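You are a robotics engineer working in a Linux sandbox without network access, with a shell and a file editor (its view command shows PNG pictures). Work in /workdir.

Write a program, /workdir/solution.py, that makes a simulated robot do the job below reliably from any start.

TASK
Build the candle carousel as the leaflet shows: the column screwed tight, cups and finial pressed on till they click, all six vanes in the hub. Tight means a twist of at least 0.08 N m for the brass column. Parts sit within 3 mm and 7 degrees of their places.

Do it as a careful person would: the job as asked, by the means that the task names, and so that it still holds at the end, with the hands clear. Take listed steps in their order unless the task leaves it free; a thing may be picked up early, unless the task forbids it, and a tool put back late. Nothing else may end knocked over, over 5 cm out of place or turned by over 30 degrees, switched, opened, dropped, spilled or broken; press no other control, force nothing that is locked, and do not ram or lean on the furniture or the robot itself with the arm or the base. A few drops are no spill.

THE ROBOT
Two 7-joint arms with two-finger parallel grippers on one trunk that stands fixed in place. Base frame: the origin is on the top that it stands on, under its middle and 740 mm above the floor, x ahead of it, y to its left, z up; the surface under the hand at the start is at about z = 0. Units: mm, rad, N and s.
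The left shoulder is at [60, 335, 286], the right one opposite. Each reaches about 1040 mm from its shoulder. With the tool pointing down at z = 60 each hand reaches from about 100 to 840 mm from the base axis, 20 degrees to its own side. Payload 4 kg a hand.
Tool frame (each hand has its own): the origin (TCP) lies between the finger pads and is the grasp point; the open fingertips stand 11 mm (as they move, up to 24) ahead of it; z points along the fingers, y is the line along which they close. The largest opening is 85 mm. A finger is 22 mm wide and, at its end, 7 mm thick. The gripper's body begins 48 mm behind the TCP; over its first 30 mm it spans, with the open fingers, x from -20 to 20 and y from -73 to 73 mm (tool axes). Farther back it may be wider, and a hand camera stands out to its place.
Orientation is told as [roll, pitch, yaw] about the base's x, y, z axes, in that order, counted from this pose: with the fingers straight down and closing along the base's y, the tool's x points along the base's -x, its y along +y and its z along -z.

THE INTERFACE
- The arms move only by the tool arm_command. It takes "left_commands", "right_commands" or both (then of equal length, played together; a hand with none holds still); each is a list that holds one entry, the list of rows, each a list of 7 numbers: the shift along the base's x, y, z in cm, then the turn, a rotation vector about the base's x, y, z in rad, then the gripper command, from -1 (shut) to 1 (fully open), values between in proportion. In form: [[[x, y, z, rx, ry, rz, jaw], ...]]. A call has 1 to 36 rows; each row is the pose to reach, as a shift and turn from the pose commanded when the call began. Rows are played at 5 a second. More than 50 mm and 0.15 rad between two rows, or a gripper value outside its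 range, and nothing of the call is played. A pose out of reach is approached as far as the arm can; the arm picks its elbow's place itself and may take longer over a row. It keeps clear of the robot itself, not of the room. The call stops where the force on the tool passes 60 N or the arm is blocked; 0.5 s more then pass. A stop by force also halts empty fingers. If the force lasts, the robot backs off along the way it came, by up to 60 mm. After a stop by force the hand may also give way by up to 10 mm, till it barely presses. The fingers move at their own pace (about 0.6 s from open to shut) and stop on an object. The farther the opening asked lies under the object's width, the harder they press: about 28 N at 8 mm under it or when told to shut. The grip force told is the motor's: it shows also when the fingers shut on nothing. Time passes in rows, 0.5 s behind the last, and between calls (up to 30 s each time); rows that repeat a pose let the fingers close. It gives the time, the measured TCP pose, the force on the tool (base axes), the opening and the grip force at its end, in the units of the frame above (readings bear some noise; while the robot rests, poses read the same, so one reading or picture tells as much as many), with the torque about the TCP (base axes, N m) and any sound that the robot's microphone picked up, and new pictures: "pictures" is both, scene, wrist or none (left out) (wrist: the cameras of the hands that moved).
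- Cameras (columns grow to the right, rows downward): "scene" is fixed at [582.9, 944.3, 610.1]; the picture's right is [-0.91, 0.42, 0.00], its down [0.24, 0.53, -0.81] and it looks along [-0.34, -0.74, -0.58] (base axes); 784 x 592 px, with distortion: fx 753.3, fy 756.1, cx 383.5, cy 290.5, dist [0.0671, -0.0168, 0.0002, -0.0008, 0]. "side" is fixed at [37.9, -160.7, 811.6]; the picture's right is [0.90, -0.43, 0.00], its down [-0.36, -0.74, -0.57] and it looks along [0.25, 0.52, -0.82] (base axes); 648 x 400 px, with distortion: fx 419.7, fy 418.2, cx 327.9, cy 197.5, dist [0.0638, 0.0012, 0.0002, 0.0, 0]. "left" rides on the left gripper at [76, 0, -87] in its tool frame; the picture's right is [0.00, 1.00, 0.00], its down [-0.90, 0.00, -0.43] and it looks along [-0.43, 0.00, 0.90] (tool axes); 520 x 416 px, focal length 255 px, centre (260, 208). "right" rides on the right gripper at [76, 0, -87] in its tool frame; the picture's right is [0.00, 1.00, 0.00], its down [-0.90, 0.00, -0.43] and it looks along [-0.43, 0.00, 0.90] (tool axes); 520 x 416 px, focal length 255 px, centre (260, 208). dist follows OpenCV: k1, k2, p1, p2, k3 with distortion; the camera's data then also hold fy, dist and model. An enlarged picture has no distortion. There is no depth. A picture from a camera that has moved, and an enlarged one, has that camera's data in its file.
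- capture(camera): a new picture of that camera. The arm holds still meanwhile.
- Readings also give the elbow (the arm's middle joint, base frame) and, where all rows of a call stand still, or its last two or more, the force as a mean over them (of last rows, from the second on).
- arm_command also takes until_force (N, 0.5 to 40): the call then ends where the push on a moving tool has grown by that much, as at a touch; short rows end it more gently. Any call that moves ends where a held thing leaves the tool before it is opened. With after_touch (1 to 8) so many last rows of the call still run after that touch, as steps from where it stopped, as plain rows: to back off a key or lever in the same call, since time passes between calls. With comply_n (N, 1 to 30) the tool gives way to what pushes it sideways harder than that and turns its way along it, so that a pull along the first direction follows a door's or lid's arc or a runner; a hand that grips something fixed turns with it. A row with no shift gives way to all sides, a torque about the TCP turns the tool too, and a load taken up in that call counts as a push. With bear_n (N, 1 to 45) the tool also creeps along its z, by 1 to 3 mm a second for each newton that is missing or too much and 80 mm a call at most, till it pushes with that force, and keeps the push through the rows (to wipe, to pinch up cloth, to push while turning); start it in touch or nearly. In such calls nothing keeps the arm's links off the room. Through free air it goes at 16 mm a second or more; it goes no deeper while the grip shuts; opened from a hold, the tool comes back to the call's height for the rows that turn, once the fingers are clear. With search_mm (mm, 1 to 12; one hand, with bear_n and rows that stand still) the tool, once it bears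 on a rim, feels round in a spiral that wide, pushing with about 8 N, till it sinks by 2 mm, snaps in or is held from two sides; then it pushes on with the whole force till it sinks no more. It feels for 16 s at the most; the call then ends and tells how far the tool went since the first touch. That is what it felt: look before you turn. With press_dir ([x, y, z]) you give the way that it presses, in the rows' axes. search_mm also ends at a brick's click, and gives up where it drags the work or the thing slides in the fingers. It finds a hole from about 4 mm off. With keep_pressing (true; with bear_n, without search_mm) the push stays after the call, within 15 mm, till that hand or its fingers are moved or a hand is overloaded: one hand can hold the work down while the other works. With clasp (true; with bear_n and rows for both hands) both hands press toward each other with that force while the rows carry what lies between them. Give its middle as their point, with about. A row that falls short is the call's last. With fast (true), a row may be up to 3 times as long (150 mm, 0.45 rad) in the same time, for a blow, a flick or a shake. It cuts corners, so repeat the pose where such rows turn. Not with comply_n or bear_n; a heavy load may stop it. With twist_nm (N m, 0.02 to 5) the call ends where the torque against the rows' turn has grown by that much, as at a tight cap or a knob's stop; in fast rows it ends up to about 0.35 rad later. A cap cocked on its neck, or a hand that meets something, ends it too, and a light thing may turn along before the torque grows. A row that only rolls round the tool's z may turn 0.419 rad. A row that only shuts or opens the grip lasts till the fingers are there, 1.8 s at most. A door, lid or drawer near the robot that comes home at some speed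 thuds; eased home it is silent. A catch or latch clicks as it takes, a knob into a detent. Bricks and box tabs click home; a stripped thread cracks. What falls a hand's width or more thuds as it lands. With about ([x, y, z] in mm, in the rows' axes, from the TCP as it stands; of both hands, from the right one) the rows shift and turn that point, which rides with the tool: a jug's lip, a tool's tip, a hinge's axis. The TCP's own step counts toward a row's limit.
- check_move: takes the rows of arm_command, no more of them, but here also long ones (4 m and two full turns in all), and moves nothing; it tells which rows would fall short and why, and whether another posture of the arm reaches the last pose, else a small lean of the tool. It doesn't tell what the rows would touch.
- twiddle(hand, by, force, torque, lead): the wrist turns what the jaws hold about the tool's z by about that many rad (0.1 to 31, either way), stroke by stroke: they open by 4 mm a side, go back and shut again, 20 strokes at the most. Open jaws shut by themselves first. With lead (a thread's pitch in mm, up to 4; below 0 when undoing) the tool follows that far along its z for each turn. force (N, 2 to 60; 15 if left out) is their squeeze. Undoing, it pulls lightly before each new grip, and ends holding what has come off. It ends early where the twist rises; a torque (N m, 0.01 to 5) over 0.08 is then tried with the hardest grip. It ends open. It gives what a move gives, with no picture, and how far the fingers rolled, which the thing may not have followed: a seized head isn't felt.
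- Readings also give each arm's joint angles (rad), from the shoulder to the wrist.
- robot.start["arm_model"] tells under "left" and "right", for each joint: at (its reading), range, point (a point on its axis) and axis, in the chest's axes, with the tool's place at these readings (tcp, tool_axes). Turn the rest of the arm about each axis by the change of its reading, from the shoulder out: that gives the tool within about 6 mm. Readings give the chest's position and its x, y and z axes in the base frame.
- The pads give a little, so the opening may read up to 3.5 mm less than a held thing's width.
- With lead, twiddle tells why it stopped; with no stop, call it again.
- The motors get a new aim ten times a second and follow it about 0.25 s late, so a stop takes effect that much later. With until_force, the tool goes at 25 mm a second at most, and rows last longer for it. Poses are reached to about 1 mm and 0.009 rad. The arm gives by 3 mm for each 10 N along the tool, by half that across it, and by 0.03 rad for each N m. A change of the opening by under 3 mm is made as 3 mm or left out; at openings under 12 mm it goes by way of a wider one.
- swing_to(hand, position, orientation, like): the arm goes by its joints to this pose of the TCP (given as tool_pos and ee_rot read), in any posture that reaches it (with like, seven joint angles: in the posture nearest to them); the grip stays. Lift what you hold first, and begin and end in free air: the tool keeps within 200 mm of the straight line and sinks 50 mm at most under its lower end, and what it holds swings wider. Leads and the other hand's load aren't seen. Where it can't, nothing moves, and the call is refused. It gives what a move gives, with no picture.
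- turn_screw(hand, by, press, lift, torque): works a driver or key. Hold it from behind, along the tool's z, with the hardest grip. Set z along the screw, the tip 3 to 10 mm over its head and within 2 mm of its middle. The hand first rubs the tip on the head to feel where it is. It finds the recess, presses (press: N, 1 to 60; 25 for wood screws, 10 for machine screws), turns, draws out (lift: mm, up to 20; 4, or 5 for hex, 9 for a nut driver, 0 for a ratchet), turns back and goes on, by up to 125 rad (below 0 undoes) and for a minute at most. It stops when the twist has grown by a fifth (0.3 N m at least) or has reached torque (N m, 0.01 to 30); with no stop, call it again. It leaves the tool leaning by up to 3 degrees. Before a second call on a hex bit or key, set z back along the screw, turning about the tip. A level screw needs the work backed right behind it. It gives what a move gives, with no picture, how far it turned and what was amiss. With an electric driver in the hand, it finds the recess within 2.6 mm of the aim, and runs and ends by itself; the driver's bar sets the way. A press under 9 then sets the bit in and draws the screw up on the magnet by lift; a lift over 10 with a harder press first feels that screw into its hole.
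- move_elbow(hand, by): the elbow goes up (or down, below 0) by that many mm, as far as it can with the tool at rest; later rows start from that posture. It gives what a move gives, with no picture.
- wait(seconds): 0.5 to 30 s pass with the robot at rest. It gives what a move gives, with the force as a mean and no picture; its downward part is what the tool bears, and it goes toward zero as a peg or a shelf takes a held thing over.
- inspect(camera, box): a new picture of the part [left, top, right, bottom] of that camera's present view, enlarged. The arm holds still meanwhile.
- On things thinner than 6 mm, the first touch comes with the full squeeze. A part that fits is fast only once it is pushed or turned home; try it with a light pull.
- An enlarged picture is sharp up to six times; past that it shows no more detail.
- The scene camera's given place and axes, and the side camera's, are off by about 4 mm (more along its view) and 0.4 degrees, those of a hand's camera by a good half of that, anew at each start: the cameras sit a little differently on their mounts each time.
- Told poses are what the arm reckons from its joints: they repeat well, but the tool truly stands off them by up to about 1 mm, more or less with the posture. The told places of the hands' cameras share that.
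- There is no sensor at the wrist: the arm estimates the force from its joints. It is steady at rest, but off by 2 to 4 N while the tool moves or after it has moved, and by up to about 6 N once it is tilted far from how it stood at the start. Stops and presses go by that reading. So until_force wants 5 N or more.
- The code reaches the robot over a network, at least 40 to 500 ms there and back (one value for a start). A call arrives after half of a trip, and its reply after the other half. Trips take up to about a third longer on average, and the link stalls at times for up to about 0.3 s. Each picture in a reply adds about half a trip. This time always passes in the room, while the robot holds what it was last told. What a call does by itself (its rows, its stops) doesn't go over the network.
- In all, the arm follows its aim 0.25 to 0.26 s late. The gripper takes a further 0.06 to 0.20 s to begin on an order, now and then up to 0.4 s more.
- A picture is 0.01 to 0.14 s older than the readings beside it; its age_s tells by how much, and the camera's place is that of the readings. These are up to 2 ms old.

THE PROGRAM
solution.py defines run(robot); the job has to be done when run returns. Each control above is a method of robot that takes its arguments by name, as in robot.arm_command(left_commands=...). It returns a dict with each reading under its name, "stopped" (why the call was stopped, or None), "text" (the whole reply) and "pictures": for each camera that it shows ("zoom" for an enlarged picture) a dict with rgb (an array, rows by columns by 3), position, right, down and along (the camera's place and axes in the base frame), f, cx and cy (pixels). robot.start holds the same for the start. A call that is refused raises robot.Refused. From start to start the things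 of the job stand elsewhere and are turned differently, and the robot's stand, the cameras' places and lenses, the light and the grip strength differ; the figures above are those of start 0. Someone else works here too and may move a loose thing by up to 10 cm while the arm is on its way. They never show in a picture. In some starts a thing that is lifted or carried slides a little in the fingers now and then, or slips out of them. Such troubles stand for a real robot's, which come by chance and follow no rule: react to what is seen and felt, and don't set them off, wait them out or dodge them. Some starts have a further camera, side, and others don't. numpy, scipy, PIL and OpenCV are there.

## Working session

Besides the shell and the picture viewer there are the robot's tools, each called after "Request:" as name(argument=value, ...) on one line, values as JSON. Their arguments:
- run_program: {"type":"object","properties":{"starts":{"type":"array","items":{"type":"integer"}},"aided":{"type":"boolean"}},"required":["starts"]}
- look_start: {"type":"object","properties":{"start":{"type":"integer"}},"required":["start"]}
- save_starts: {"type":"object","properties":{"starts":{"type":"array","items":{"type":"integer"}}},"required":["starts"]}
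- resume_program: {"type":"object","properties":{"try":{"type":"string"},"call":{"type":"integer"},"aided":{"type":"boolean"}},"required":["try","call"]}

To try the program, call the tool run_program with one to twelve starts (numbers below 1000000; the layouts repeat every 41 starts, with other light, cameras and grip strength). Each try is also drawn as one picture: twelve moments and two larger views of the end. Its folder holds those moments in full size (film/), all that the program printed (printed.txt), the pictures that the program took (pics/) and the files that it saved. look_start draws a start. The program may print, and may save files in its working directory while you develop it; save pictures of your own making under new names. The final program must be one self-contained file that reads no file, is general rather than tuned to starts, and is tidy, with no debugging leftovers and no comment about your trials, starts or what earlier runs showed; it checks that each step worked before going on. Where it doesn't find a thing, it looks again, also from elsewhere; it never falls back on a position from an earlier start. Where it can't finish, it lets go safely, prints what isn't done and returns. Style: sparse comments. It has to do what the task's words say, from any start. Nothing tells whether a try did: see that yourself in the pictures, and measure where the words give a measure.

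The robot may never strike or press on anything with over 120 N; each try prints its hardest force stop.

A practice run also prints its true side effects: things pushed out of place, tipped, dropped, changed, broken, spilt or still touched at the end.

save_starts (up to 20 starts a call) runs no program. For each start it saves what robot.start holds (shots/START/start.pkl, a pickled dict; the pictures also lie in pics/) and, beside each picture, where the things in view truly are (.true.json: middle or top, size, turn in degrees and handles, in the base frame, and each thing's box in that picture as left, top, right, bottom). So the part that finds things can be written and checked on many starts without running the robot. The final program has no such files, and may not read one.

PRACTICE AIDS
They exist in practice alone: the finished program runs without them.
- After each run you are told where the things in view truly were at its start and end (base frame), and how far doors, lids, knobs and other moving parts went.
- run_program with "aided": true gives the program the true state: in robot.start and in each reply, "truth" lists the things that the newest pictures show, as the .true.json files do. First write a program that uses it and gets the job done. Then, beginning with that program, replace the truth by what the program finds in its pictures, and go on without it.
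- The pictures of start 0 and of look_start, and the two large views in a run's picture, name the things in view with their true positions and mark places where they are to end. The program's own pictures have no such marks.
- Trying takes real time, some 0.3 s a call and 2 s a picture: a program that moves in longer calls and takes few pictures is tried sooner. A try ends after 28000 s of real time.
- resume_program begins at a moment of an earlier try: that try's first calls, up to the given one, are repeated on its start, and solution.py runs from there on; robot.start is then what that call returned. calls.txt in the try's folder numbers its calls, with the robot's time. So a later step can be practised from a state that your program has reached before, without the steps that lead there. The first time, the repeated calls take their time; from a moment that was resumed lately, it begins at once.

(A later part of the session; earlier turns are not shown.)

```bash
cd /workdir; cat src/c_arm.py
```

```text
# ---------------------------------------------------------------- arms

UPPER_ARM, FOREARM, WRIST = 420.8, 314.3, 309.5


class Mishap(Exception):
    """Something went wrong that a fresh look, near that place, and another go may mend."""

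    def __init__(self, text, near=None):
        super().__init__(text)
        self.near = near


def tool_pose(point, yaw, lean=0):
    return shift(*point) @ turn(z=yaw) @ FINGERS_DOWN @ turn(y=lean)


def lean_and_yaw(pose):
    lean = between(-UP, pose[:3, 2])
    return lean, bearing(-(turn(*-lean) @ pose)[:3, 0])


def slant(pose):
    """How far the fingers point away from straight down."""
    return np.pi - tilt(pose)


def backed(tool, part):
    """The tool drawn back along its axis till the fingertips are clear of the part."""
    nearest = min(apply(inv(tool), member.corners())[:, 2].min() for member in part.family())
    return tool @ shift(z=min(nearest - 38, -30))


class Arm:
    def __init__(self, robot, side):
        self.robot, self.side, start = robot, side, robot.start
        joints = start['arm_model'][side]['point']
        self.shoulder = np.add(start['chest position'], [*joints[0][:2], joints[1][2]])
        self.asked, self.load, self.sounds, self.misses = 85, None, '', 0
        self.note(start)
        self.lens, self.home = start['pictures'][side], self.joints
        self.mount = inv(self.pose) @ camera_pose(self.lens)
        self.calibrated = self.staying = False

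    def note(self, reply):
        axes = Rotation.from_euler('xyz', reply[f'{self.side}_ee_rot']).as_matrix()
        self.pose = frame(reply[f'{self.side}_tool_pos'], axes) @ FINGERS_DOWN
        self.opening, self.elbow = reply[f'{self.side}_opening'], np.array(reply[f'{self.side}_elbow'])
        self.joints = list(reply[f'{self.side}_joint angles'])
        self.sounds += str(reply.get('heard', ''))
        if self.load and (self.opening < self.held_at / 3 or 'left the tool' in (reply['stopped'] or '')):
            part, self.load = self.held()[0], None
            raise Mishap(f'the {part.shape.name} slipped out of the fingers', part.middle)
        return reply

    def hold(self, thing):
        self.load, self.held_at, self.misses = Thing(thing.shape, inv(self.pose) @ thing.pose), self.opening, 0

    def held(self, pose=None):
        pose = self.pose if pose is None else pose
        return [Thing(self.load.shape, pose @ self.load.pose)] if self.load else []

    def wrist(self, pose):
        return apply(pose, (0, 0, -WRIST)) - self.shoulder

    def forearm(self, pose):
        """The direction from the elbow to the wrist, with the elbow up."""
        wrist = self.wrist(pose)
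        dip = np.arccos(np.clip((FOREARM ** 2 + wrist @ wrist - UPPER_ARM ** 2) / (2 * FOREARM * norm(wrist)), -1, 1))
        return np.cos(dip) * unit(wrist) + np.sin(dip) * np.cross(unit(np.cross(UP, wrist)), unit(wrist))

    def limbs(self, pose, opening):
        wrist, limbs = apply(pose, (0, 0, -WRIST)), [Thing(hand(round(opening)), pose)]
        if wrist[2] < 360:
            limbs.append(Thing(LOWER_ARM, shift(*wrist) @ turn(*between(UP, -self.forearm(pose)))))
        return limbs

    def bend(self, pose):
        """By how much the wrist bends, and to which side; 0 is the usual side, toward the shoulder."""
        forearm, side = self.forearm(pose), unit(np.cross(UP, self.wrist(pose)))
        return np.arccos(forearm @ pose[:3, 2]), bearing([np.cross(side, forearm) @ pose[:3, 2], side @ pose[:3, 2]])

    def roll(self, pose):
        """How far the last joint stands from the middle of its range."""
        return wrap(lean_and_yaw(pose)[1] - bearing(self.wrist(pose)) - np.pi)

    def slack(self, point):
        """How far inside the arm's reach a point lies, with the fingers down."""
        span = norm(point + WRIST * UP - self.shoulder)
        return min(span - 249, 724 - span)

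    def reaches(self, pose, most_roll=160 * DEG):
        return (249 < norm(self.wrist(pose)) < 724 and abs(self.roll(pose)) <= most_roll
                and self.bend(pose)[0] < 114 * DEG)

    def mark(self, tool, opening, clearance, back=40, lift=20):
        """Rates a pose of the hand by the room round it and behind it; below 0 it is of no use."""
        poses = [tool, tool @ shift(z=-back)]
        if not all(map(self.reaches, (*poses, shift(z=lift) @ tool))) or Thing(hand(round(opening)), tool).bottom() < 1:
            return -99
        room = min(clearance(*self.limbs(p, opening)) for p in poses[:1 + (slant(tool) > .1)])
        return min(room, 12) - 1 - abs(self.roll(tool)) / 3

    def strain(self, pose):
        """How far the arm is from the middle of its ranges."""
        bend, side = self.bend(pose)
        return norm([self.roll(pose) / 2.5, (norm(self.wrist(pose)) - 490) / 200, bend - .9, side / 1.6]) ** 2

    def way(self, a, b, step=40, angle=.13):
        """Poses from a to b; the hand turns the way round that its last joint allows."""
        (lean_a, yaw_a), (lean_b, yaw_b) = lean_and_yaw(a), lean_and_yaw(b)
        yaw = wrap(yaw_b - yaw_a)
        if abs(yaw) > .2:
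            yaw = self.roll(b) - self.roll(a) + wrap(bearing(self.wrist(b)) - bearing(self.wrist(a)))
        move, lean = b[:3, 3] - a[:3, 3], lean_b - lean_a
        count = int(max(norm(move) / step, (abs(yaw) + norm(lean)) / angle)) + 1
        return [shift(*a[:3, 3] + t * move) @ turn(*lean_a + t * lean) @ turn(z=yaw_a + t * yaw) @ FINGERS_DOWN
                for t in np.arange(1, count + 1) / count]

    def rows(self, poses):
        turns = Rotation.from_matrix([p[:3, :3] @ self.pose[:3, :3].T for p in poses]).as_rotvec()
        for k in range(1, len(turns)):
            if norm(turns[k] - turns[k - 1]) > np.pi:
                turns[k] -= 2 * np.pi * unit(turns[k])
        shifts = [(p[:3, 3] - self.pose[:3, 3]) / 10 for p in poses]
        return np.c_[shifts, turns, np.full(len(poses), self.asked / 42.5 - 1)].tolist()

    def allows(self, *goals):
        poses = [p for a, b in zip((self.pose, *goals), goals) for p in self.way(a, b, 90, .5)]
        reply = self.robot.check_move(**{f'{self.side}_commands': [self.rows(poses)]})
        return 'every row is in reach' in reply['text']

    def play(self, poses, **options):
        """Runs through the poses; tells why the arm was stopped, if it was."""
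        while poses:
            rows = list(takewhile(lambda row: norm(row[3:6]) < 3, self.rows(poses[:36])))
            reply = self.note(self.robot.arm_command(**{f'{self.side}_commands': [rows]}, **options))
            if reply['stopped']:
                return reply['stopped']
            poses = poses[len(rows):]

    def move(self, *goals, step=None):
        """Goes through the goals. Where the wrist changes sides the elbow swings out, so it is raised on the way."""
        step = step or (25 if self.load else 40)
        poses = [p for a, b in zip((self.pose, *goals), goals) if a is not b for p in [*self.way(a, b, step), b]]
        while poses:
            swing = abs(wrap(np.diff([self.bend(pose)[1] for pose in (self.pose, *poses)]))).cumsum()
            count = max(2, np.searchsorted(swing, .7))
            stopped, poses = self.play(poses[:count]), poses[count:]
            if stopped or poses:
                self.raise_elbow()
            if stopped:
                raise Mishap(f'the {self.side} arm was stopped: {stopped}')

    def raise_elbow(self):
        if abs((self.elbow - self.shoulder) @ unit(np.cross(UP, self.wrist(self.pose)))) > 70:
            self.note(self.robot.move_elbow(hand=self.side, by=200))

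    def error(self, goal):
        """How far the fingertips are from where they should be."""
        return norm(apply(self.pose, (0, 0, 30)) - apply(goal, (0, 0, 30)))

    def settle(self, goal):
        for _ in range(4):
            self.move(goal, step=20)
            if self.error(goal) < .45:
                break

    def feel(self, goal, force, step=4):
        """Goes to the goal unless it touches something first."""
        return bool(self.play([*self.way(self.pose, goal, step), goal], until_force=force))

    def grip(self, opening):
        self.asked = opening
        if opening:
            self.load = None
        self.play([self.pose])

    def picture(self, data, pose):
        picture = Picture(data, pose @ self.mount)
        picture.cover = [Thing(fingers(round(self.opening)), pose), *self.held(pose)]
        return picture

    def look(self, points=None, margin=8):
        """A picture of the hand's camera, enlarged round the points."""
        if points is None:
            return self.picture(self.robot.capture(camera=self.side)['pictures'][self.side], self.pose)
        whole = self.picture(self.lens, self.pose)
        pixels = np.clip(whole.project(points), 0, whole.extent)
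        half = np.ptp(pixels, axis=0) / 2 + margin * whole.scale(np.mean(points, 0))
        half = whole.extent * np.clip((half / whole.extent).max(), .11, .5)
        middle = np.clip((pixels.min(0) + pixels.max(0)) / 2, half, whole.extent - half)
        corners = [int(round(v)) for v in (*middle - half, *middle + half)]
        return self.picture(self.robot.inspect(camera=self.side, box=corners)['pictures']['zoom'], self.pose)

    def calibrate(self):
        """Finds where the camera truly sits, from the pads in its picture."""
        pads = Thing(pad_sides(85.2), self.pose)
        picture = self.look(pads.corners())
        picture.cover = []
        seen, agrees = measure(picture, pads, (), (8, 7, 9, 0, 0, 0), (3, 3, 3, 0, 0, 0), self.pose[:3, :3])
        if agrees > .6:
            self.mount, self.calibrated = inv(seen) @ self.pose @ self.mount, True
```

```bash
cd /workdir; cat src/d_bench.py
```

```text
# ---------------------------------------------------------------- what is on the table

COUNTS = {BASE: 1, COLUMN: 1, CUP: 3, CANDLE: 3, HUB: 1, FINIAL: 1, VANE: 6}
RACKED = {CANDLE: shift(z=5), VANE: shift(z=8) @ turn(y=2 * DEG)}

VIEWS = {'left': [(290, 450, 360, -45, -12), (375, 535, 360, -45, -12), (330, 470, 330, -135, 0),
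                  (480, 480, 330, -60, 0), (400, 400, 350, -225, 0), (330, 280, 340, -135, 0)],
         'right': [(170, 110, 280, -135, 0), (120, 110, 240, -45, 0), (250, 160, 330, -225, 0)]}
PARKING = {'left': tool_pose((350, 600, 340), -45 * DEG), 'right': tool_pose((190, -110, 360), -90 * DEG)}


class Bench:
    """Keeps track of the things on the table and moves the hands among them."""

    def __init__(self, robot):
        self.left, self.right = self.arms = Arm(robot, 'left'), Arm(robot, 'right')
        self.fixtures = [Thing(PEDESTAL, shift(*arm.shoulder[:2])) for arm in self.arms]
        self.loose, self.racks, self.leaflet, self.ground = [], [], None, None
        self.base, self.hint = Thing(BASE, np.eye(4)), None

    def things(self, but=()):
        known = [member for thing in self.loose for member in thing.family()]
        return [t for t in known + self.racks + self.fixtures + [self.leaflet] if t and t not in but]

    def other(self, arm):
        return self.right if arm is self.left else self.left

    def missing(self, shape):
        known = self.loose + self.base.family()[1:] + self.left.held() + self.right.held()
        return COUNTS[shape] - sum(thing.shape is shape for thing in known)

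    def screens(self, thing):
        """What may hide parts of the thing."""
        foot = thing.pose[:3, 3]
        racked = thing.shape in RACKED and tilt(thing.pose) < .1 and 2 < foot[2] < 12
        near = [t for t in self.things(but=[thing]) if norm(t.middle - thing.middle) < 200]
        return near + ([rack(foot, foot + thing.pose[:3, 1] / 100)] if racked else [])

    # ------------------------------------------------------------ moving

    def room(self, but=(), extra=()):
        """A function that tells how far some bodies stay from everything else."""
        points = np.vstack([t.skin() for t in self.things([self.leaflet, *but]) + list(extra)])

        def clearance(*bodies):
            gaps = [body.gap(points) for body in bodies]
            if self.leaflet:
                gaps += [self.leaflet.gap(body.skin()) - 4 for body in bodies]
            return min(gaps)
        return clearance

    def route(self, arm, goal, opening, then=()):
        """The corners of the shortest way to the goal that is clear and in reach, or None."""
        other = self.other(arm)
        if goal is not PARKING[arm.side] and not other.staying:
            self.park(other)
        clearance = self.room(extra=[Thing(hand(round(other.opening)), other.pose), *other.held()])

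        def gap(pose, width=opening):
            if not arm.reaches(pose, np.pi):
                return -99
            bodies = arm.limbs(pose, width) + arm.held(pose)
            return min(clearance(*bodies), *(body.bottom() + 7 for body in bodies))

        def exits(pose, width):
            least, found = min(9, gap(pose, width) - 2), [(0, pose)]
            inward = unit(2 * UP - unit(arm.wrist(pose) * (1, 1, 0)))
            for way in [UP] + [-pose[:3, 2]] * int(slant(pose) > .1) + [inward] * int(norm(arm.wrist(pose)) > 650):
                steps = ((far, shift(*far * way) @ pose) for far in (12, 25, 50, 80, 120, 170, 230))
                found += takewhile(lambda step: gap(step[1], width) > least, steps)
            found = [step for step in found if min(gap(step[1]), gap(step[1], width)) > 9]
            if self.hint is None or not found:
                return found
            return [step for step in found if step[1][2, 3] >= min(225, max(s[1][2, 3] for s in found))]

        pairs = sorted(product(exits(arm.pose, arm.opening), exits(goal, opening)), key=lambda p: p[0][0] + p[1][0])
        clear = ([a, b, goal] for (_, a), (_, b) in pairs if all(gap(p) > 9 for p in arm.way(a, b, 15, .15)))
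        return next((corners for corners in islice(clear, 0, 24, 3) if arm.allows(*corners, *then)), None)

    def travel(self, arm, goal, opening=None):
        width = arm.opening if opening is None else opening
        corners = self.route(arm, goal, width)
        if not corners:
            self.park(arm, afresh=True)
            corners = self.route(arm, goal, width)
        if not corners:
            raise Mishap(f'the {arm.side} hand has no clear way')
        if opening not in (None, arm.asked):
            arm.move(corners.pop(0))
            arm.grip(opening)
        arm.move(*corners)
        arm.raise_elbow()
        if arm.error(goal) > 1.5:
            arm.move(goal)
        if arm.error(goal) > 8:
            raise Mishap(f'the {arm.side} hand fell short')

    def parked(self, arm):
        return arm.error(PARKING[arm.side]) < 30

    def park(self, arm, afresh=False):
        """Takes the arm out of the way; where no straight way will do, by its joints and high up."""
        goal = PARKING[arm.side]
        if self.parked(arm) and not afresh:
            return
        arm.raise_elbow()
        corners = self.route(arm, goal, arm.opening)
        if corners:
            arm.move(*corners)
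        else:
            top = shift(*-60 * arm.pose[:3, 2]) @ arm.pose
            arm.move(top, shift(*-80 * unit(arm.wrist(top)[:2]), max(0, 380 - top[2, 3])) @ top)
            if arm.pose[2, 3] < 300:
                raise Mishap(f'the {arm.side} hand has no clear way')
        if not corners or arm.joints[5] * arm.home[5] < 0:
            angles = Rotation.from_matrix((goal @ FINGERS_DOWN)[:3, :3]).as_euler('xyz').tolist()
            arm.note(arm.robot.swing_to(hand=arm.side, position=goal[:3, 3].tolist(), orientation=angles, like=arm.home))
        arm.raise_elbow()

    # ------------------------------------------------------------ looking

    def rounds(self, *arms):
        return [(arm, tool_pose((x, y, z), yaw * DEG, lean * DEG))
                for arm in arms for x, y, z, yaw, lean in VIEWS[arm.side]]

    def views_of(self, point):
        """Arms and poses that look at a place from four sides."""
        for side in np.array([135, -45, 45, -135]) * DEG:
            pose = shift(*point[:2]) @ turn(z=side) @ tool_pose((45, 0, 255), np.pi)
            for arm in sorted(self.arms, key=self.parked):
                if not arm.load and arm.mark(pose, 85, self.room(), 0, 0) > 8 and self.route(arm, pose, 85):
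                    yield arm, pose
                    break

    def view(self, arm, pose):
        self.travel(arm, pose, None if arm.load else 85)
        if not arm.calibrated and not arm.load:
            arm.calibrate()
        return arm.look()

    def survey(self):
        """Finds the leaflet, the parts and the stretch of table that they stand on."""
        for arm in self.arms:
            arm.move(shift(z=max(0, 360 - arm.pose[2, 3])) @ arm.pose)
        for arm in reversed(self.arms):
            arm.move(PARKING[arm.side])
            arm.raise_elbow()
            arm.home = arm.joints
        pictures = []
        for arm, pose in self.rounds(self.left):
            pictures.append(self.view(arm, pose))
            self.leaflet = find_leaflet(pictures) if len(pictures) > 1 else None
            if self.leaflet:
                break
        shapes = [shape for shape in COUNTS if shape is not VANE]
        self.take_in(self.left, pictures[-1], shapes)
        self.search(shapes, self.rounds(self.left, self.right))
        self.search([VANE], self.rounds(self.right, self.left))
        if len(self.loose) < 5:
            raise Mishap('the parts are not in sight')
        self.ground = ConvexHull([thing.middle[:2] for thing in self.loose]).equations

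    def search(self, shapes, views):
        """Goes through the views till all parts of these shapes are known."""
        views = iter(views)
        while any(map(self.missing, shapes)) and (view := next(views, None)):
            picture = self.view(*view)
            self.take_in(view[0], picture, shapes)
            if self.hint is not None:
                self.find_strays(view[0], picture, [shape for shape in shapes if shape is not BASE])

    def take_in(self, arm, picture, shapes):
        """Forgets what is no longer in its place, and adds the missing parts that stand upright in the picture."""
        for thing in list(self.loose):
            others = self.screens(thing)
            if picture.shows(thing.skin(), others).mean() > .6 and fill(picture, thing, others) < .1:
                self.loose.remove(thing)
        hidden = picture.silhouette(picture.cover + self.things()).astype(np.float32)
        found, closeups = [], []
        for shape in filter(self.missing, shapes):
            rest = RACKED.get(shape, np.eye(4))
            visible = shape.above(20 - rest[2, 3]) if shape in RACKED else shape
            found += [(score, Thing(shape, thing.pose)) for score, thing in
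                      sightings(picture, visible, rest, (shape is VANE) * 2 * np.pi, hidden)[:self.missing(shape) * 2 + 4]]
        for _, thing in sorted(found, key=lambda f: -f[0]):
            skin = thing.skin()
            if not self.missing(thing.shape) or any(t.gap(skin) < -1 for t in self.things(but=self.racks)):
                continue
            if thing.shape in RACKED and self.hint is not None and all(r.gap(skin) > 0 for r in self.racks):
                continue
            if picture.shows(skin).mean() > .6:
                closeup = next((c for c in closeups if (abs(c.project(skin) / c.extent - .5) < .48).all()
                                and c.scale(thing.middle) * thing.shape.size > 35), None)
                if closeup is None:
                    closeups.append(closeup := arm.look(skin, 25))
                self.add(closeup, thing)

    def add(self, picture, thing):
        if thing.shape is BASE:
            self.base.move_to(shift(*thing.pose[:2, 3]) @ turn(z=bearing(self.base.pose[:3, 0])))
            thing = self.base
        least = .45 if self.hint is None or thing is self.base else .55
        if not self.confirm(picture, thing, least, spread=(7, 7, 0, 0, 0, .25 if thing.shape is VANE else np.pi)):
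            return
        if thing is self.base:
            turns = [Thing(thing.whole().shape, thing.pose @ turn(z=k * BASE.period)) for k in range(3)]
            thing.move_to(max(turns, key=lambda t: agreement(picture, t)).pose)
        if fill(picture, thing, self.screens(thing)) > .15:
            for other in self.loose:
                if thing.shape in RACKED and other.shape is thing.shape and apart(thing.pose, other.pose) < 70:
                    self.racks.append(rack(other.pose[:3, 3], thing.pose[:3, 3]))
            self.loose.append(thing)

    def find_strays(self, arm, picture, shapes):
        """Measures, from two sides, what has the colour of a missing part and lies anyhow."""
        spots = [(shape, pixel, picture.at_height(pixel, 10))
                 for shape in filter(self.missing, shapes) for pixel in patches(picture, shape, self.things())]
        spots = sorted(spots, key=lambda spot: norm(spot[2][:2] - self.hint[:2]))[:3]
        if not spots:
            return
        around = spots[0][2] + ring(25, 0, 8)
        poses = [shift(*offset) @ arm.pose for offset in ring(100, 0, 8)]
        poses.sort(key=lambda p: norm(p[:3, 3] - spots[0][2]) / 300 - arm.picture(arm.lens, p).shows(around, self.things()).sum())
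        aside = next((p for p in poses if arm.mark(p, 85, self.room(), 0, 0) > 8 and arm.allows(p)), None)
        if aside is None:
            return
        closeups = [arm.look([point], 1.5 * shape.size + 10) for shape, _, point in spots]
        second = self.view(arm, aside)
        for (shape, pixel, _), closeup in zip(spots, closeups):
            again = patches(second, shape, self.things())
            if not again or not self.missing(shape):
                continue
            points, miss = triangulate(picture, [pixel], second, again)
            miss[abs(points[:, 2] - 100) > 125] = 99
            if miss.min() < shape.size / 2:
                middle = points[miss.argmin()]
                pair = closeup, arm.look([middle], 1.5 * shape.size + 10)
                thing, agrees = free_fit(pair, shape, middle, self.things())
                if agrees > .45:
                    self.adopt(thing, (pair[0].eye + pair[1].eye) / 2)

    def adopt(self, thing, eye):
        """Notes a stray part, set exactly on the table, a rack or the base if it nearly is."""
        for level in (0, 20):
            if abs(thing.bottom() - level) < 4:
                if tilt(thing.pose) < .12:
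                    thing = nudge(thing, [0, 0, 0, *between(thing.pose[:3, 2], UP)])
                ray = thing.middle - eye
                thing = nudge(thing, [*ray * (level - thing.bottom()) / ray[2], 0, 0, 0])
        self.loose.append(thing)

    def confirm(self, picture, thing, least, **how):
        """Measures the thing in the picture; False if it is not there."""
        model, others = thing, self.screens(thing)
        if thing is self.base:
            model, others = thing.whole(), [t for t in others if t not in thing.family(but=HUB)]
        pose, agrees = measure(picture, model, others, **how)
        if agrees > least:
            thing.move_to(pose)
        return agrees > least

    def check(self, arm, thing, picture=None):
        """Measures a thing from close by."""
        picture = picture or arm.look(thing.corners())
        wobble = .05 * (thing.shape is HUB and thing not in self.loose)
        how = dict(spread=(5, 5, 0, 0, 0, np.pi if thing.shape is HUB else .1), sigma=(5, 5, 0, wobble, wobble, .2))
        if thing in self.loose and tilt(thing.pose) > .12:
            how = dict(spread=(5, 5, 0, 0, 0, .1), sigma=(4, 4, .7, .03, .03, .1), axes=picture.axes)
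        if not self.confirm(picture, thing, .38, **how):
            self.loose.remove(thing if thing in self.loose else self.base)
            raise Mishap(f'the {thing.shape.name} is not where it was', thing.middle)
```

```bash
cd /workdir; head -c 29000 src/e_job.py
```

```text
# ---------------------------------------------------------------- taking parts up and setting them down

# where the pads meet a part, how far ahead of the TCP that is, and the part's width there
Grip = namedtuple('Grip', 'contact depth width')
GRIPS = {COLUMN: Grip((0, 0, 98), 12, 14), CUP: Grip((0, 0, 23.6), 10, 28), CANDLE: Grip((0, 0, 40), 11, 13),
         HUB: Grip((0, 0, 13), 12, 56), FINIAL: Grip((0, 0, 9), 18, 20), VANE: Grip((7.5, 0, 25), 18.7, 4)}
BY_COLUMN = Grip((0, 0, 118), 12, 14)

BY_TAB = Grip((0, 0, 3.5), 17.5, 11)
FALLEN_GRIPS = {COLUMN: [Grip((0, 0, z), 12, 14) for z in (50, 35, 70, 90)],
                CUP: [GRIPS[CUP], Grip((0, 0, 7), 18, 22)], CANDLE: [Grip((0, 0, z), 12, 13) for z in (30, 45, 10)],
                HUB: [GRIPS[HUB]], FINIAL: [Grip((0, 0, 10), 18, 20)],
                VANE: [BY_TAB, Grip((35, 0, 24.5), 14, 15), Grip((35, 0, 24.5), 19, 15),
                       Grip((17, 0, 24.5), 16, 15), Grip((52, 0, 25), 14, 20), Grip((62, 0, 25), 14, 35)]}
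# from how far off upright a part still tips onto its foot
TIPPING = {BASE: 3 * DEG, COLUMN: 3 * DEG, CUP: 15 * DEG, CANDLE: 3 * DEG, HUB: 55 * DEG, FINIAL: 3 * DEG}

Plan = namedtuple('Plan', 'score arm grasp choice goal')
Take = namedtuple('Take', 'arm grip tool load lean room')
SPINS = np.arange(36) * 10 * DEG
LEANS = np.array([0, -10, 10, -20, 20, -30, 30]) * DEG


def grasp(grip, spin, lean):
    """The tool's pose in the frame of the part."""
    return tool_pose(grip.contact, spin, lean) @ shift(z=-grip.depth)


def low_grasp(grip, part, yaw, lean):
    """The tool's pose at a lying part, with the pads' low corners just above what it lies on."""
    contact, tip = apply(part.pose, grip.contact), pad_tip(grip.width)
    height, sin, cos = contact[2] - part.bottom() - 1.2, abs(np.sin(lean)) + 1e-6, np.cos(lean)
    deep = min(tip - grip.depth, height / (sin + cos))
    aside = max(0, 11 - (height - deep * cos) / sin)
    return tool_pose(contact, yaw, lean) @ shift(np.sign(lean) * aside, 0, deep - tip) if deep > .5 else None


def righting_lean(load):
    """The lean of the hand at which its load stands upright."""
    return np.arctan2(load.pose[0, 2], -load.pose[2, 2])


def put_leans(load):
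    """The leans of the hand that stand its load up and that lay it flat; None for one that is too much."""
    need = righting_lean(load)
    most = np.clip(need, -45 * DEG, 45 * DEG)
    stand = most if abs(need - most) <= TIPPING[load.shape] else need
    flat = wrap(need + np.pi / 2, np.pi)
    return [lean if abs(lean) < 56 * DEG else None for lean in (stand, flat)]


def alike(shape):
    """The turns about its axis that leave a part as it is."""
    return np.arange(0, 2 * np.pi - .01, shape.period or SPINS[1])


def nearest_alike(shape, seat, pose):
    spin = bearing((inv(seat) @ pose)[:3, 0])
    return seat @ turn(z=spin - (wrap(spin, shape.period) if shape.period else 0))


class Handler(Bench):
    def plans(self, part, grip, goals, hosts=()):
        """Arms, grasps of the part and its poses at a goal; little lean and much room come first."""
        here, there = self.room(but=part.family()), self.room(but=[*hosts, *part.family()])
        spins = (18, 0) if part.shape is VANE else range(36)
        twists = [0] if part is self.base else np.round(alike(part.shape) / SPINS[1]).astype(int)
        usual, pool = self.right if part.shape is VANE else self.left, []
        for lean, arm in product(LEANS, self.arms):
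            tools = {s: part.pose @ grasp(grip, SPINS[s], lean) for s in spins}
            takes = {s: arm.mark(tool, grip.width + 16, here) for s, tool in tools.items() if slant(tool) < 45 * DEG}
            for choice, goal in enumerate(goals):
                put = lru_cache(None)(lambda s: arm.mark(goal @ grasp(grip, SPINS[s], lean), grip.width + 8, there))
                pairs = [(sorted([takes[s], put((s + k) % 36)]), s, k) for s in takes if takes[s] > 0 for k in twists]
                pairs = [(low + .1 * high, s, k) for (low, high), s, k in pairs if low > 0]
                if pairs:
                    room, spin, twist = max(pairs)
                    score = room - 8 * abs(lean) - .5 * choice - 3 * (arm is not usual)
                    pool.append(Plan(score, arm, grasp(grip, SPINS[spin], lean), choice, goal @ turn(z=SPINS[twist])))
            pool.sort(key=lambda plan: plan.score)
            while arm is self.arms[-1] and pool and (pool[-1].score > 1 or lean == LEANS[-1]):
                yield pool.pop()

    def plan(self, part, grip, goals, hosts=()):
        """The best plan whose two ends the arm can get to, or None."""
        tried = {}

        def open_way(arm, pose, tool):
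            key = arm, tool.tobytes()
            if key not in tried and len(tried) < 14:
                tried[key] = self.gets_to(arm, Thing(part.shape, pose), tool, grip.width + 8)
            return tried.get(key)

        return next((plan for plan in self.plans(part, grip, goals, hosts)
                     if all(open_way(plan.arm, pose, pose @ plan.grasp) for pose in (part.pose, plan.goal))), None)

    def gets_to(self, arm, part, tool, opening):
        return self.route(arm, backed(tool, part), opening, [tool]) is not None

    def reach_for(self, arm, part, relative, opening):
        """Brings the open fingers round the part."""
        self.travel(arm, backed(part.pose @ relative, part), opening)
        before = part.pose
        self.check(arm, part)
        self.close_in(arm, part, nearest_alike(part.shape, part.pose, before) @ relative)

    def close_in(self, arm, part, tool):
        arm.settle(backed(tool, part))
        if arm.feel(tool, 10):
            arm.move(backed(tool, part))
            raise Mishap(f'something is in the way to the {part.shape.name}', part.middle)
        arm.settle(tool)

    def seize(self, arm, part, width):
        opening = arm.asked
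        arm.grip(0)
        if not (1 if part.shape is VANE else width - 4.5) < arm.opening < width + 3:
            arm.grip(opening)
            arm.move(backed(arm.pose, part))
            raise Mishap(f'the fingers did not get the {part.shape.name}', part.middle)
        arm.hold(part)

    def pick(self, arm, part, relative, grip, slack=16):
        self.reach_for(arm, part, relative, grip.width + slack)
        if Thing(fingers(round(grip.width)), arm.pose).bottom() < 2.5:
            arm.feel(shift(z=-3.5) @ arm.pose, 5, .7)
            arm.move(shift(z=.8 + pad_tip(grip.width) - pad_tip(arm.opening)) @ arm.pose)
        self.loose.remove(part)
        self.seize(arm, part, grip.width)
        arm.move(shift(z=4 if part is self.base else 20) @ arm.pose, step=10)

    def let_go(self, arm):
        """Opens the fingers and draws them back from what they held."""
        part = arm.held()[0]
        arm.grip(min(arm.opening + 9, 85))
        arm.move(backed(arm.pose, part), step=15)
        return part

    def set_down(self, arm, tool, height):
        self.travel(arm, shift(z=height) @ tool)
        arm.feel(shift(z=-.3) @ tool, 8, 1.5)
        return self.let_go(arm)

    def takes(self, part):
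        """The ways to take up a fallen part."""
        clearance, skin = self.room(but=[part]), part.skin()
        for grip, lean in product(FALLEN_GRIPS[part.shape], np.arange(-45, 53, 7.5) * DEG):
            if part.shape is VANE:
                yaws = bearing(part.pose[:3, 0]) + SPINS[[9, 27] if grip is BY_TAB else [0, 18]]
            else:
                yaws = bearing(part.pose[:3, 2]) + SPINS[::3 if abs(part.pose[2, 2]) > .98 else 18]
            for yaw in yaws:
                tool = low_grasp(grip, part, yaw, lean)
                if tool is None or any(Thing(hand(round(grip.width + more)), tool).gap(skin) < 0 for more in (3, 12)):
                    continue
                load = Thing(part.shape, inv(tool) @ part.pose)
                if part.shape is VANE:
                    # Shutting the fingers turns the vane's faces flat against them.
                    pivot, normal = apply(load.pose, grip.contact), load.pose[:3, 0 if grip is BY_TAB else 2]
                    square = between(normal, np.array([0, np.sign(normal[1]), 0]))
                    load.pose = shift(*pivot) @ turn(*square * (norm(square) < .5)) @ shift(*-pivot) @ load.pose
                for arm in self.arms:
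                    room = arm.mark(tool, grip.width + 12, clearance)
                    if room > -1:
                        yield Take(arm, grip, tool, load, lean, room)

    def take_up(self, part, take):
        self.pick(take.arm, part, inv(part.pose) @ take.tool, take.grip, 12)
        take.arm.load = take.load

    def free_spot(self, arm, load, opening, lean, near, wanted=lambda part: True):
        """A pose of the hand, at that lean, that sets its load on a clear stretch of the table; or None."""
        clearance, tried = self.room(), 0
        spots = np.array(list(product(range(0, 700, 35), repeat=2)))
        spots = spots[(spots @ self.ground[:, :2].T + self.ground[:, 2]).max(1) < 0]
        for spot, yaw in product(sorted(spots, key=lambda spot: norm(spot - near[:2])), SPINS[::3]):
            tool = tool_pose((0, 0, 0), yaw, lean)
            part = Thing(load.shape, tool @ load.pose)
            low = min(part.bottom(), Thing(hand(round(opening)), tool).bottom() - 1.5)
            place = shift(*spot - part.middle[:2], -low)
            tool, part = place @ tool, Thing(load.shape, place @ part.pose)
            if arm.reaches(tool, 130 * DEG) and clearance(part) > 20 and arm.mark(tool, opening + 9, clearance) > 9:
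                tried += 1
                if tried % 5 == 1 and wanted(part) and self.gets_to(arm, part, tool, opening + 9):
                    return tool
                if tried > 150:
                    break

    def put_aside(self, arm):
        leans = [] if arm.load.shape is VANE else [lean for lean in put_leans(arm.load) if lean is not None]
        for lean in *leans, 0:
            tool = self.free_spot(arm, arm.load, arm.opening, lean, self.base.middle + (130, 200, 0))
            if tool is not None:
                self.hint = self.set_down(arm, tool, 15).middle
                return
        raise Mishap(f'there is no free spot for the {arm.load.shape.name}')

    def relay(self, part, goals, hosts):
        """Stands a round part up, else lays it flat, else only moves it, to where a hand can go on with it."""
        def handy(put):
            if tilt(put.pose) > TIPPING[part.shape] + 8 * DEG:
                stages = 1 if abs(put.pose[2, 2]) < .35 else 2
                return any(lean is not None for take in self.takes(put) for lean in put_leans(take.load)[:stages])
            put = Thing(part.shape, shift(*put.pose[:2, 3]))
            return any(plan.score > -2 for plan in self.plans(put, GRIPS[part.shape], goals, hosts))

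        options, barred, patience = [], [], 12
        for take in self.takes(part):
            for stage, lean in enumerate([*put_leans(take.load), take.lean]):
                if lean is not None:
                    fall = abs(righting_lean(take.load) - lean) * (stage == 0)
                    cost = 100 * stage + 6 * fall + 3 * (lean ** 2 + take.lean ** 2) - min(take.room, 6)
                    cost += 2 * FALLEN_GRIPS[part.shape].index(take.grip)
                    options.append((cost, take, lean))
        for _, take, lean in sorted(options, key=lambda option: option[0]):
            if any(take is other for other in barred) or not patience:
                continue
            if not self.gets_to(take.arm, part, take.tool, take.grip.width + 12):
                barred.append(take)
                continue
            patience -= 1
            spot = self.free_spot(take.arm, take.load, take.grip.width, lean, part.middle, handy)
            if spot is not None:
                self.take_up(part, take)
                self.hint = self.set_down(take.arm, spot, 15).middle
                return True

    # ------------------------------------------------------------ from hand to hand

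    def rescue(self, vane):
        """Takes up a fallen vane, if it can be so that the other hand gets at its stem; tells with which arm."""
        def cost(take):
            handy = take.grip in FALLEN_GRIPS[VANE][:3] and abs(take.load.pose[1, :3]).max() > .999
            angle = np.arccos(-take.load.pose[2, 2])
            return 20 * (not handy) + 6 * abs(angle - 1.65) + 3 * take.lean ** 2 - min(take.room, 5)

        for take in sorted(self.takes(vane), key=cost)[:40]:
            if self.gets_to(take.arm, vane, take.tool, take.grip.width + 12):
                self.take_up(vane, take)
                return take.arm

    def meetings(self, giver, goals, hosts):
        """Poses for the hand with the vane, each with the other hand's grasp and the goal that it then reaches."""
        taker, grip, options = self.other(giver), GRIPS[VANE], []
        clearance, there = self.room(), self.room(but=hosts)
        giving = Thing(hand(round(giver.opening + 9)), np.eye(4))
        for spin, lean in product((0, np.pi), LEANS[:5]):
            relative = grasp(grip, spin, lean)
            second = giver.load.pose @ relative
            gap = min(giving.gap(Thing(hand(18), second @ shift(z=-back)).skin()) for back in (0, 20))
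            choices = [k for k, goal in enumerate(goals) if taker.mark(goal @ relative, 12, there) > 0]
            if gap < 1.5 or not choices:
                continue
            level = turn(*between(unit(UP + second[:3, 2]), -UP))
            for x, y, z, yaw in product((250, 320, 390), (80, 160, 240), (220, 290, 360), SPINS[::2]):
                tool = shift(x, y, z) @ turn(z=yaw) @ level
                if giver.reaches(tool) and taker.reaches(tool @ second):
                    cost = giver.strain(tool) + taker.strain(tool @ second) + z / 200 + abs(lean) - min(gap, 6) / 3
                    options.append((cost, tool, relative, choices[0]))
        for _, tool, relative, choice in sorted(options, key=lambda option: option[0]):
            vane = giver.held(tool)[0]
            if (clearance(vane) > 15 and giver.mark(tool, 24, clearance, 60) > 9
                    and taker.mark(vane.pose @ relative, 20, clearance, 60) > 9):
                yield tool, relative, choice

    def hand_over(self, giver, goals, hosts):
        """Passes the vane to the other hand, which takes it as the hub needs it; tells the goal chosen."""
        taker = self.other(giver)
        self.park(taker)
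        for tool, relative, choice in islice(self.meetings(giver, goals, hosts), 0, 40, 4):
            giver.staying = True
            try:
                if not self.route(giver, tool, giver.opening):
                    continue
                self.travel(giver, tool)
                vane = giver.held()[0]
                if not self.gets_to(taker, vane, vane.pose @ relative, 18):
                    continue
                self.travel(taker, backed(vane.pose @ relative, vane), 18)
                own, facing = (arm.look(vane.corners()) for arm in (giver, taker))
                own.cover.pop()
                facing.cover += own.cover
                vane = refine([own, facing], vane, (), (2, 2, 2, .1, .1, .1), reaches=(3, 3, 2, 2, 1.4, 1))
                vane.pose, agrees = measure(facing, vane, (), (3, 3, 0, 0, 0, 0), (2, 2, .5, .02, .02, .02), facing.axes)
                if agrees < .35:
                    break
                self.close_in(taker, vane, vane.pose @ relative)
                self.seize(taker, vane, 5)
                self.let_go(giver)
                return choice
            finally:
                giver.staying = False
        raise Mishap('the hands could not pass the vane on')


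# ---------------------------------------------------------------- the job

# what takes a part, where, how deep, and where the part waits while the camera lines it up
Fit = namedtuple('Fit', 'host seats entry lookout')
LEAFLET = {COLUMN: Fit(BASE, [shift(z=24)], 6, (0, 0, 25)),
           CUP: Fit(BASE, [socket @ shift(z=1) for socket in SOCKETS], 4, (0, 0, 45)),
           CANDLE: Fit(CUP, [shift(z=8)], 16, (0, 0, 35)),
           HUB: Fit(COLUMN, [shift(z=119.5)], 21.5, (28, 0, 14)),
           FINIAL: Fit(HUB, [shift(z=28)], 7, (0, 0, 30)),
           VANE: Fit(HUB, SLOTS, 17, (0, 32, 25))}

TURNING_HAND = Shape('hand', None, [lathe((25, 24), (42, -20), (72, -60)), lathe((100, -80), (100, -175), (55, -330))])


class Job(Handler):
    def __init__(self, robot):
        super().__init__(robot)
        self.robot, self.fast, self.target = robot, [], None

    def build(self):
        failures = 0
        for _ in range(70):
            try:
                if not self.advance():
                    break
                failures = 0
            except (Mishap, self.robot.Refused) as trouble:
                print(trouble)
                near = getattr(trouble, 'near', None)
                self.hint = self.hint if near is None else near
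                failures += 3 if 'not in sight' in str(trouble) else 1
                if failures > 7:
                    break
        self.withdraw()
        undone = list(self.left_to_do())
        print('not done: ' + ', '.join(undone) if undone else 'the carousel is built')

    def advance(self):
        """Takes the leaflet's next step; False when there is none."""
        if self.ground is None:
            self.survey()
        for arm in self.arms:
            if arm.load and (not self.target or arm.misses > 2):
                self.target = None
                self.put_aside(arm)
        if self.hint is not None:
            if self.base in self.loose and any(part.shape is VANE for part in self.base.family()):
                self.look_over()
            self.search(COUNTS, chain(self.views_of(self.hint), self.rounds(*self.arms)))
            self.hint = None
        if self.base not in self.loose:
            raise Mishap('the base is not in sight', self.base.middle)
        for shape in LEAFLET:
            if self.slack(shape):
                (self.tighten if shape is COLUMN else self.press)(self.slack(shape)[0])
                return True
            if self.free_seats(shape):
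                self.install(shape)
                return True
        self.look_over()
        return self.hint is not None

    def withdraw(self):
        for arm in self.arms:
            try:
                if arm.load:
                    self.put_aside(arm)
                self.park(arm)
            except (Mishap, self.robot.Refused) as trouble:
                print(trouble)

    def free_seats(self, shape):
        fit = LEAFLET[shape]
        return [(host, seat) for host in self.base.family() if host.shape is fit.host for seat in fit.seats
                if all(norm((host.pose @ seat - part.pose)[:3, 3]) > 9 for part in host.fitted)]

    def slack(self, shape):
        return [part for part in self.base.family()
                if part.shape is shape and shape in (COLUMN, CUP, FINIAL) and part not in self.fast]

    def left_to_do(self):
        for shape in LEAFLET:
            short = COUNTS[shape] - sum(part.shape is shape for part in self.base.family())
            if short:
                yield f'{short} x {shape.name} not fitted'
            if self.slack(shape):
                yield f'{shape.name} not made fast'

    def adopt(self, thing, eye):
        axis = [(0, 0, 24.5), (30, 0, 24.5)] if thing.shape is VANE else [(0, 0, 0), (0, 0, 25)]
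        for host, seat in self.free_seats(thing.shape):
            goal = nearest_alike(thing.shape, host.pose @ seat, thing.pose)
            if abs(apply(goal, axis) - apply(thing.pose, axis)).max() < 3:
                host.fitted.append(Thing(thing.shape, goal))
                return
        super().adopt(thing, eye)

    def look_over(self):
        """Finds how the hub has turned, and whether the parts that only stand in their seats are still there."""
        for arm, pose in islice(self.views_of(self.base.middle), 1):
            self.travel(arm, pose, 85)
            picture = arm.look(apply(self.base.pose, lathe((80, 0), (100, 180))))
            self.check(arm, self.base, picture)
            hub, wood = next(part for part in self.base.family() if part.shape is HUB), picture.colour('wood')

            def matches(angle):
                change = hub.pose @ turn(z=angle) @ inv(hub.pose)
                vanes = [Thing(VANE, change @ part.pose) for part in hub.fitted if part.shape is VANE]
                return wood[picture.silhouette(vanes) > 0].mean() - .03 * abs(angle)

            hub.move_to(hub.pose @ turn(z=max(np.arange(-180, 180, 2) * DEG, key=matches)))
            for part in [part for part in self.base.family() if part.shape in RACKED]:
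                others = self.screens(part)
                if picture.shows(part.skin(), others).mean() > .4 and fill(picture, part, others) < .15:
                    self.hint = self.unseat(part)

    def unseat(self, part):
        next(host for host in self.base.family() if part in host.fitted).fitted.remove(part)
        return part.middle

    # ------------------------------------------------------------ fitting

    def install(self, shape):
        arm = next((arm for arm in self.arms if arm.load), None) or self.fetch(shape)
        if arm:
            host, seat = self.target
            arm.misses += 1
            self.insert(arm, host, seat)
            part = self.let_go(arm)
            host.fitted.append(part)
            self.verify(arm, part, host.pose @ seat)

    def fetch(self, shape):
        """Takes up a loose part of that kind and chooses its seat; None if the part first had to be turned."""
        self.target = None
        if shape in (CUP, CANDLE, HUB) and self.margin(self.base.pose, self.room(self.base.family())) < 0:
            self.shift_base()
        seats = self.free_seats(shape)
        host, seat = seats[0]
        parts = sorted((part for part in self.loose if part.shape is shape), key=lambda part: apart(part.pose, host.pose))
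        if not parts:
            raise Mishap(f'a {shape.name} is not in sight', self.base.middle)
        if shape is VANE:
            # The hemmed-in vanes go first, while they have the choice of slots; the hub is kept in balance.
            parts.sort(key=lambda part: min(apart(part.pose, post.pose) for post in self.fixtures))
            weight = sum(part.middle - host.middle for part in host.fitted)
            seats.sort(key=lambda pair: np.round((host.pose @ pair[1])[:2, 0] @ weight[:2] / 20))
        elif shape is HUB:
            away = bearing(host.pose[:3, 3] - self.right.shoulder)
            seats = [(host, seat @ turn(z=away + 30 * DEG - bearing(host.pose[:3, 0])))]
        else:
            seats = seats[:1]
        goals = [host.pose @ seat for host, seat in seats]
        for part in parts:
            plan = self.plan(part, GRIPS[shape], goals, [host])
            if plan:
                self.pick(plan.arm, part, plan.grasp, GRIPS[shape])
                self.target = seats[plan.choice]
                return plan.arm
        for part in sorted(parts, key=lambda part: -tilt(part.pose)):
            if shape is VANE and (giver := self.rescue(part)):
                self.target = seats[self.hand_over(giver, goals, [host])]
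                return self.other(giver)
            if shape is not VANE and self.relay(part, goals, [host]):
                return None
        raise Mishap(f'no hand can take the {shape.name}')

    def lookout(self, arm, host, seat):
        """A pose near the seat from which the camera sees both it and the held part."""
        shape, clearance = arm.load.shape, self.room(but=[host])
        fit, options = LEAFLET[shape], []
        for twist, side in product(alike(shape), (1, -1) if fit.lookout[1] else (1,)):
            tool = host.pose @ seat @ turn(z=twist) @ inv(arm.load.pose)
            offset = apply(turn(z=lean_and_yaw(tool)[1]), np.multiply(fit.lookout, (1, side, 1))) + fit.entry * UP
            pose = shift(*offset) @ tool
            room = min(arm.mark(p, arm.opening + 9, clearance, 0, 0) for p in (tool, pose))
            awkward = .5 * abs(arm.roll(pose) - arm.roll(arm.pose)) + 2 * (not arm.reaches(shift(z=30) @ pose))
            options.append((room - awkward * (room > 3), pose))
        score, pose = max(options, key=lambda option: option[0])
        if score < -1.5:
            raise Mishap(f'the hand has no room at the {host.shape.name}')
        return pose

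    def insert(self, arm, host, seat):
        shape = arm.load.shape
        entry = LEAFLET[shape].entry
        self.travel(arm, self.lookout(arm, host, seat))
        self.check(arm, self.base)
        picture = arm.look(np.vstack([arm.held()[0].corners(), apply(host.pose @ seat, ring(15, entry))]), 12)
        self.measure_load(arm, picture)
        if host is not self.base:
            self.check(arm, host, picture)
        goal = nearest_alike(shape, host.pose @ seat, arm.held()[0].pose)
        tool, over = (goal @ shift(z=height) @ inv(arm.load.pose) for height in (-.3, entry + 3))
        high = shift(z=max(8, arm.pose[2, 3] - over[2, 3])) @ over
        arm.move(high, step=15)
        if not arm.feel(over, 10):
            for offset in (0, 0, 0), *ring(1.6, 0, 6):
                arm.settle(shift(*offset) @ over)
                if self.sink(arm, shift(*offset) @ tool, entry):
                    return
                arm.move(shift(*offset) @ over, step=10)
        arm.move(high, step=10)
        raise Mishap(f'the {shape.name} did not go in')

    def sink(self, arm, tool, entry):
        """Lowers the held part into its seat, and wiggles it if it sticks on the way."""
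        arm.feel(tool, 8, 1.5)
        short = arm.pose[2, 3] - tool[2, 3]
        if 2 < short < entry / 2:
            arm.play([shift(*point, -k / 5) @ arm.pose for k, point in enumerate(np.tile(ring(1, 0, 6)[:, :2], (3, 1)))],
                     until_force=7)
            return arm.pose[2, 3] - tool[2, 3] < 3.5
        return short < min(2.5, entry / 2)

    def measure_load(self, arm, picture):
        """Finds how the part lies in the fingers, where it may have slid."""
        part, axes = arm.held()[0], arm.pose[:3, :3]
        picture.cover.pop()
        firm = measure(picture, part, (), (1, 1, 0, 0, 0, 0), (.5, .5, .5, .01, .01, .02), axes)
        slid = measure(picture, part, (), (7, 0, 10, 0, .35, 0), (3, .5, 3, .01, .2, .02), axes)
        pose, agrees = slid if slid[1] > firm[1] + .1 else firm
        if agrees > .4:
            arm.load.pose = inv(arm.pose) @ pose
        picture.cover += arm.held()

    def verify(self, arm, part, seat):
        picture = arm.look(part.corners())
        sag = 1.5 if part.shape is VANE else .3
        seen = self.confirm(picture, part, .4, spread=(2, 2, 0, 0, 0, 0), sigma=(1, 1, sag, .03, .03, .03))
        if not seen or norm((seat - part.pose)[:3, 3]) > 3.5:
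            raise Mishap(f'the {part.shape.name} is not in its seat', self.unseat(part))
        if part.shape is not VANE:
            part.move_to(nearest_alike(part.shape, seat, part.pose))

    # ------------------------------------------------------------ making fast

    def stance(self, part, grip, arms, leans, opening):
        """An arm and its pose, relative to the part, to work on a fitted part."""
        clearance = self.room(but=[part, self.base])
        for lean, arm in product(leans, sorted(arms, key=self.parked)):
            tools = [part.pose @ grasp(grip, spin, lean) for spin in SPINS]
            marks = np.array([arm.mark(tool, opening, clearance, 30) for tool in tools])
            turning = np.array([abs(arm.roll(tool) - arm.roll(arm.pose)) for tool in tools])
            if marks.max() > 0:
                return arm, grasp(grip, SPINS[np.argmax(marks - turning * (marks > 3) / 2)], lean)
        raise Mishap(f'no hand can get at the {part.shape.name}')

    def press(self, part):
        opening = 14 if part.shape is CUP else 0
        on_top = Grip((0, 0, part.shape.high[2]), pad_tip(opening), 0)
        arm, relative = self.stance(part, on_top, self.arms, LEANS[:5], opening)
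        self.travel(arm, shift(z=14) @ part.pose @ relative, opening)
        over = shift(z=2) @ part.pose @ relative
        arm.settle(over)
        arm.sounds = ''
        for force in (19, 25, 31, 37):
            arm.play([arm.pose] * 6, bear_n=force, press_dir=[0, 0, -1])
            if 'snap' in arm.sounds or 'click' in arm.sounds:
                self.fast.append(part)
                part.move_to(part.pose @ shift(z=-1))
                break
        arm.move(shift(z=20) @ over)
        if part not in self.fast:
            raise Mishap(f'the {part.shape.name} did not click', self.unseat(part))

    def tighten(self, column):
        arm, relative = self.stance(column, GRIPS[COLUMN], [self.left], [0], 30)
        self.steady_base()
        try:
            self.reach_for(arm
```

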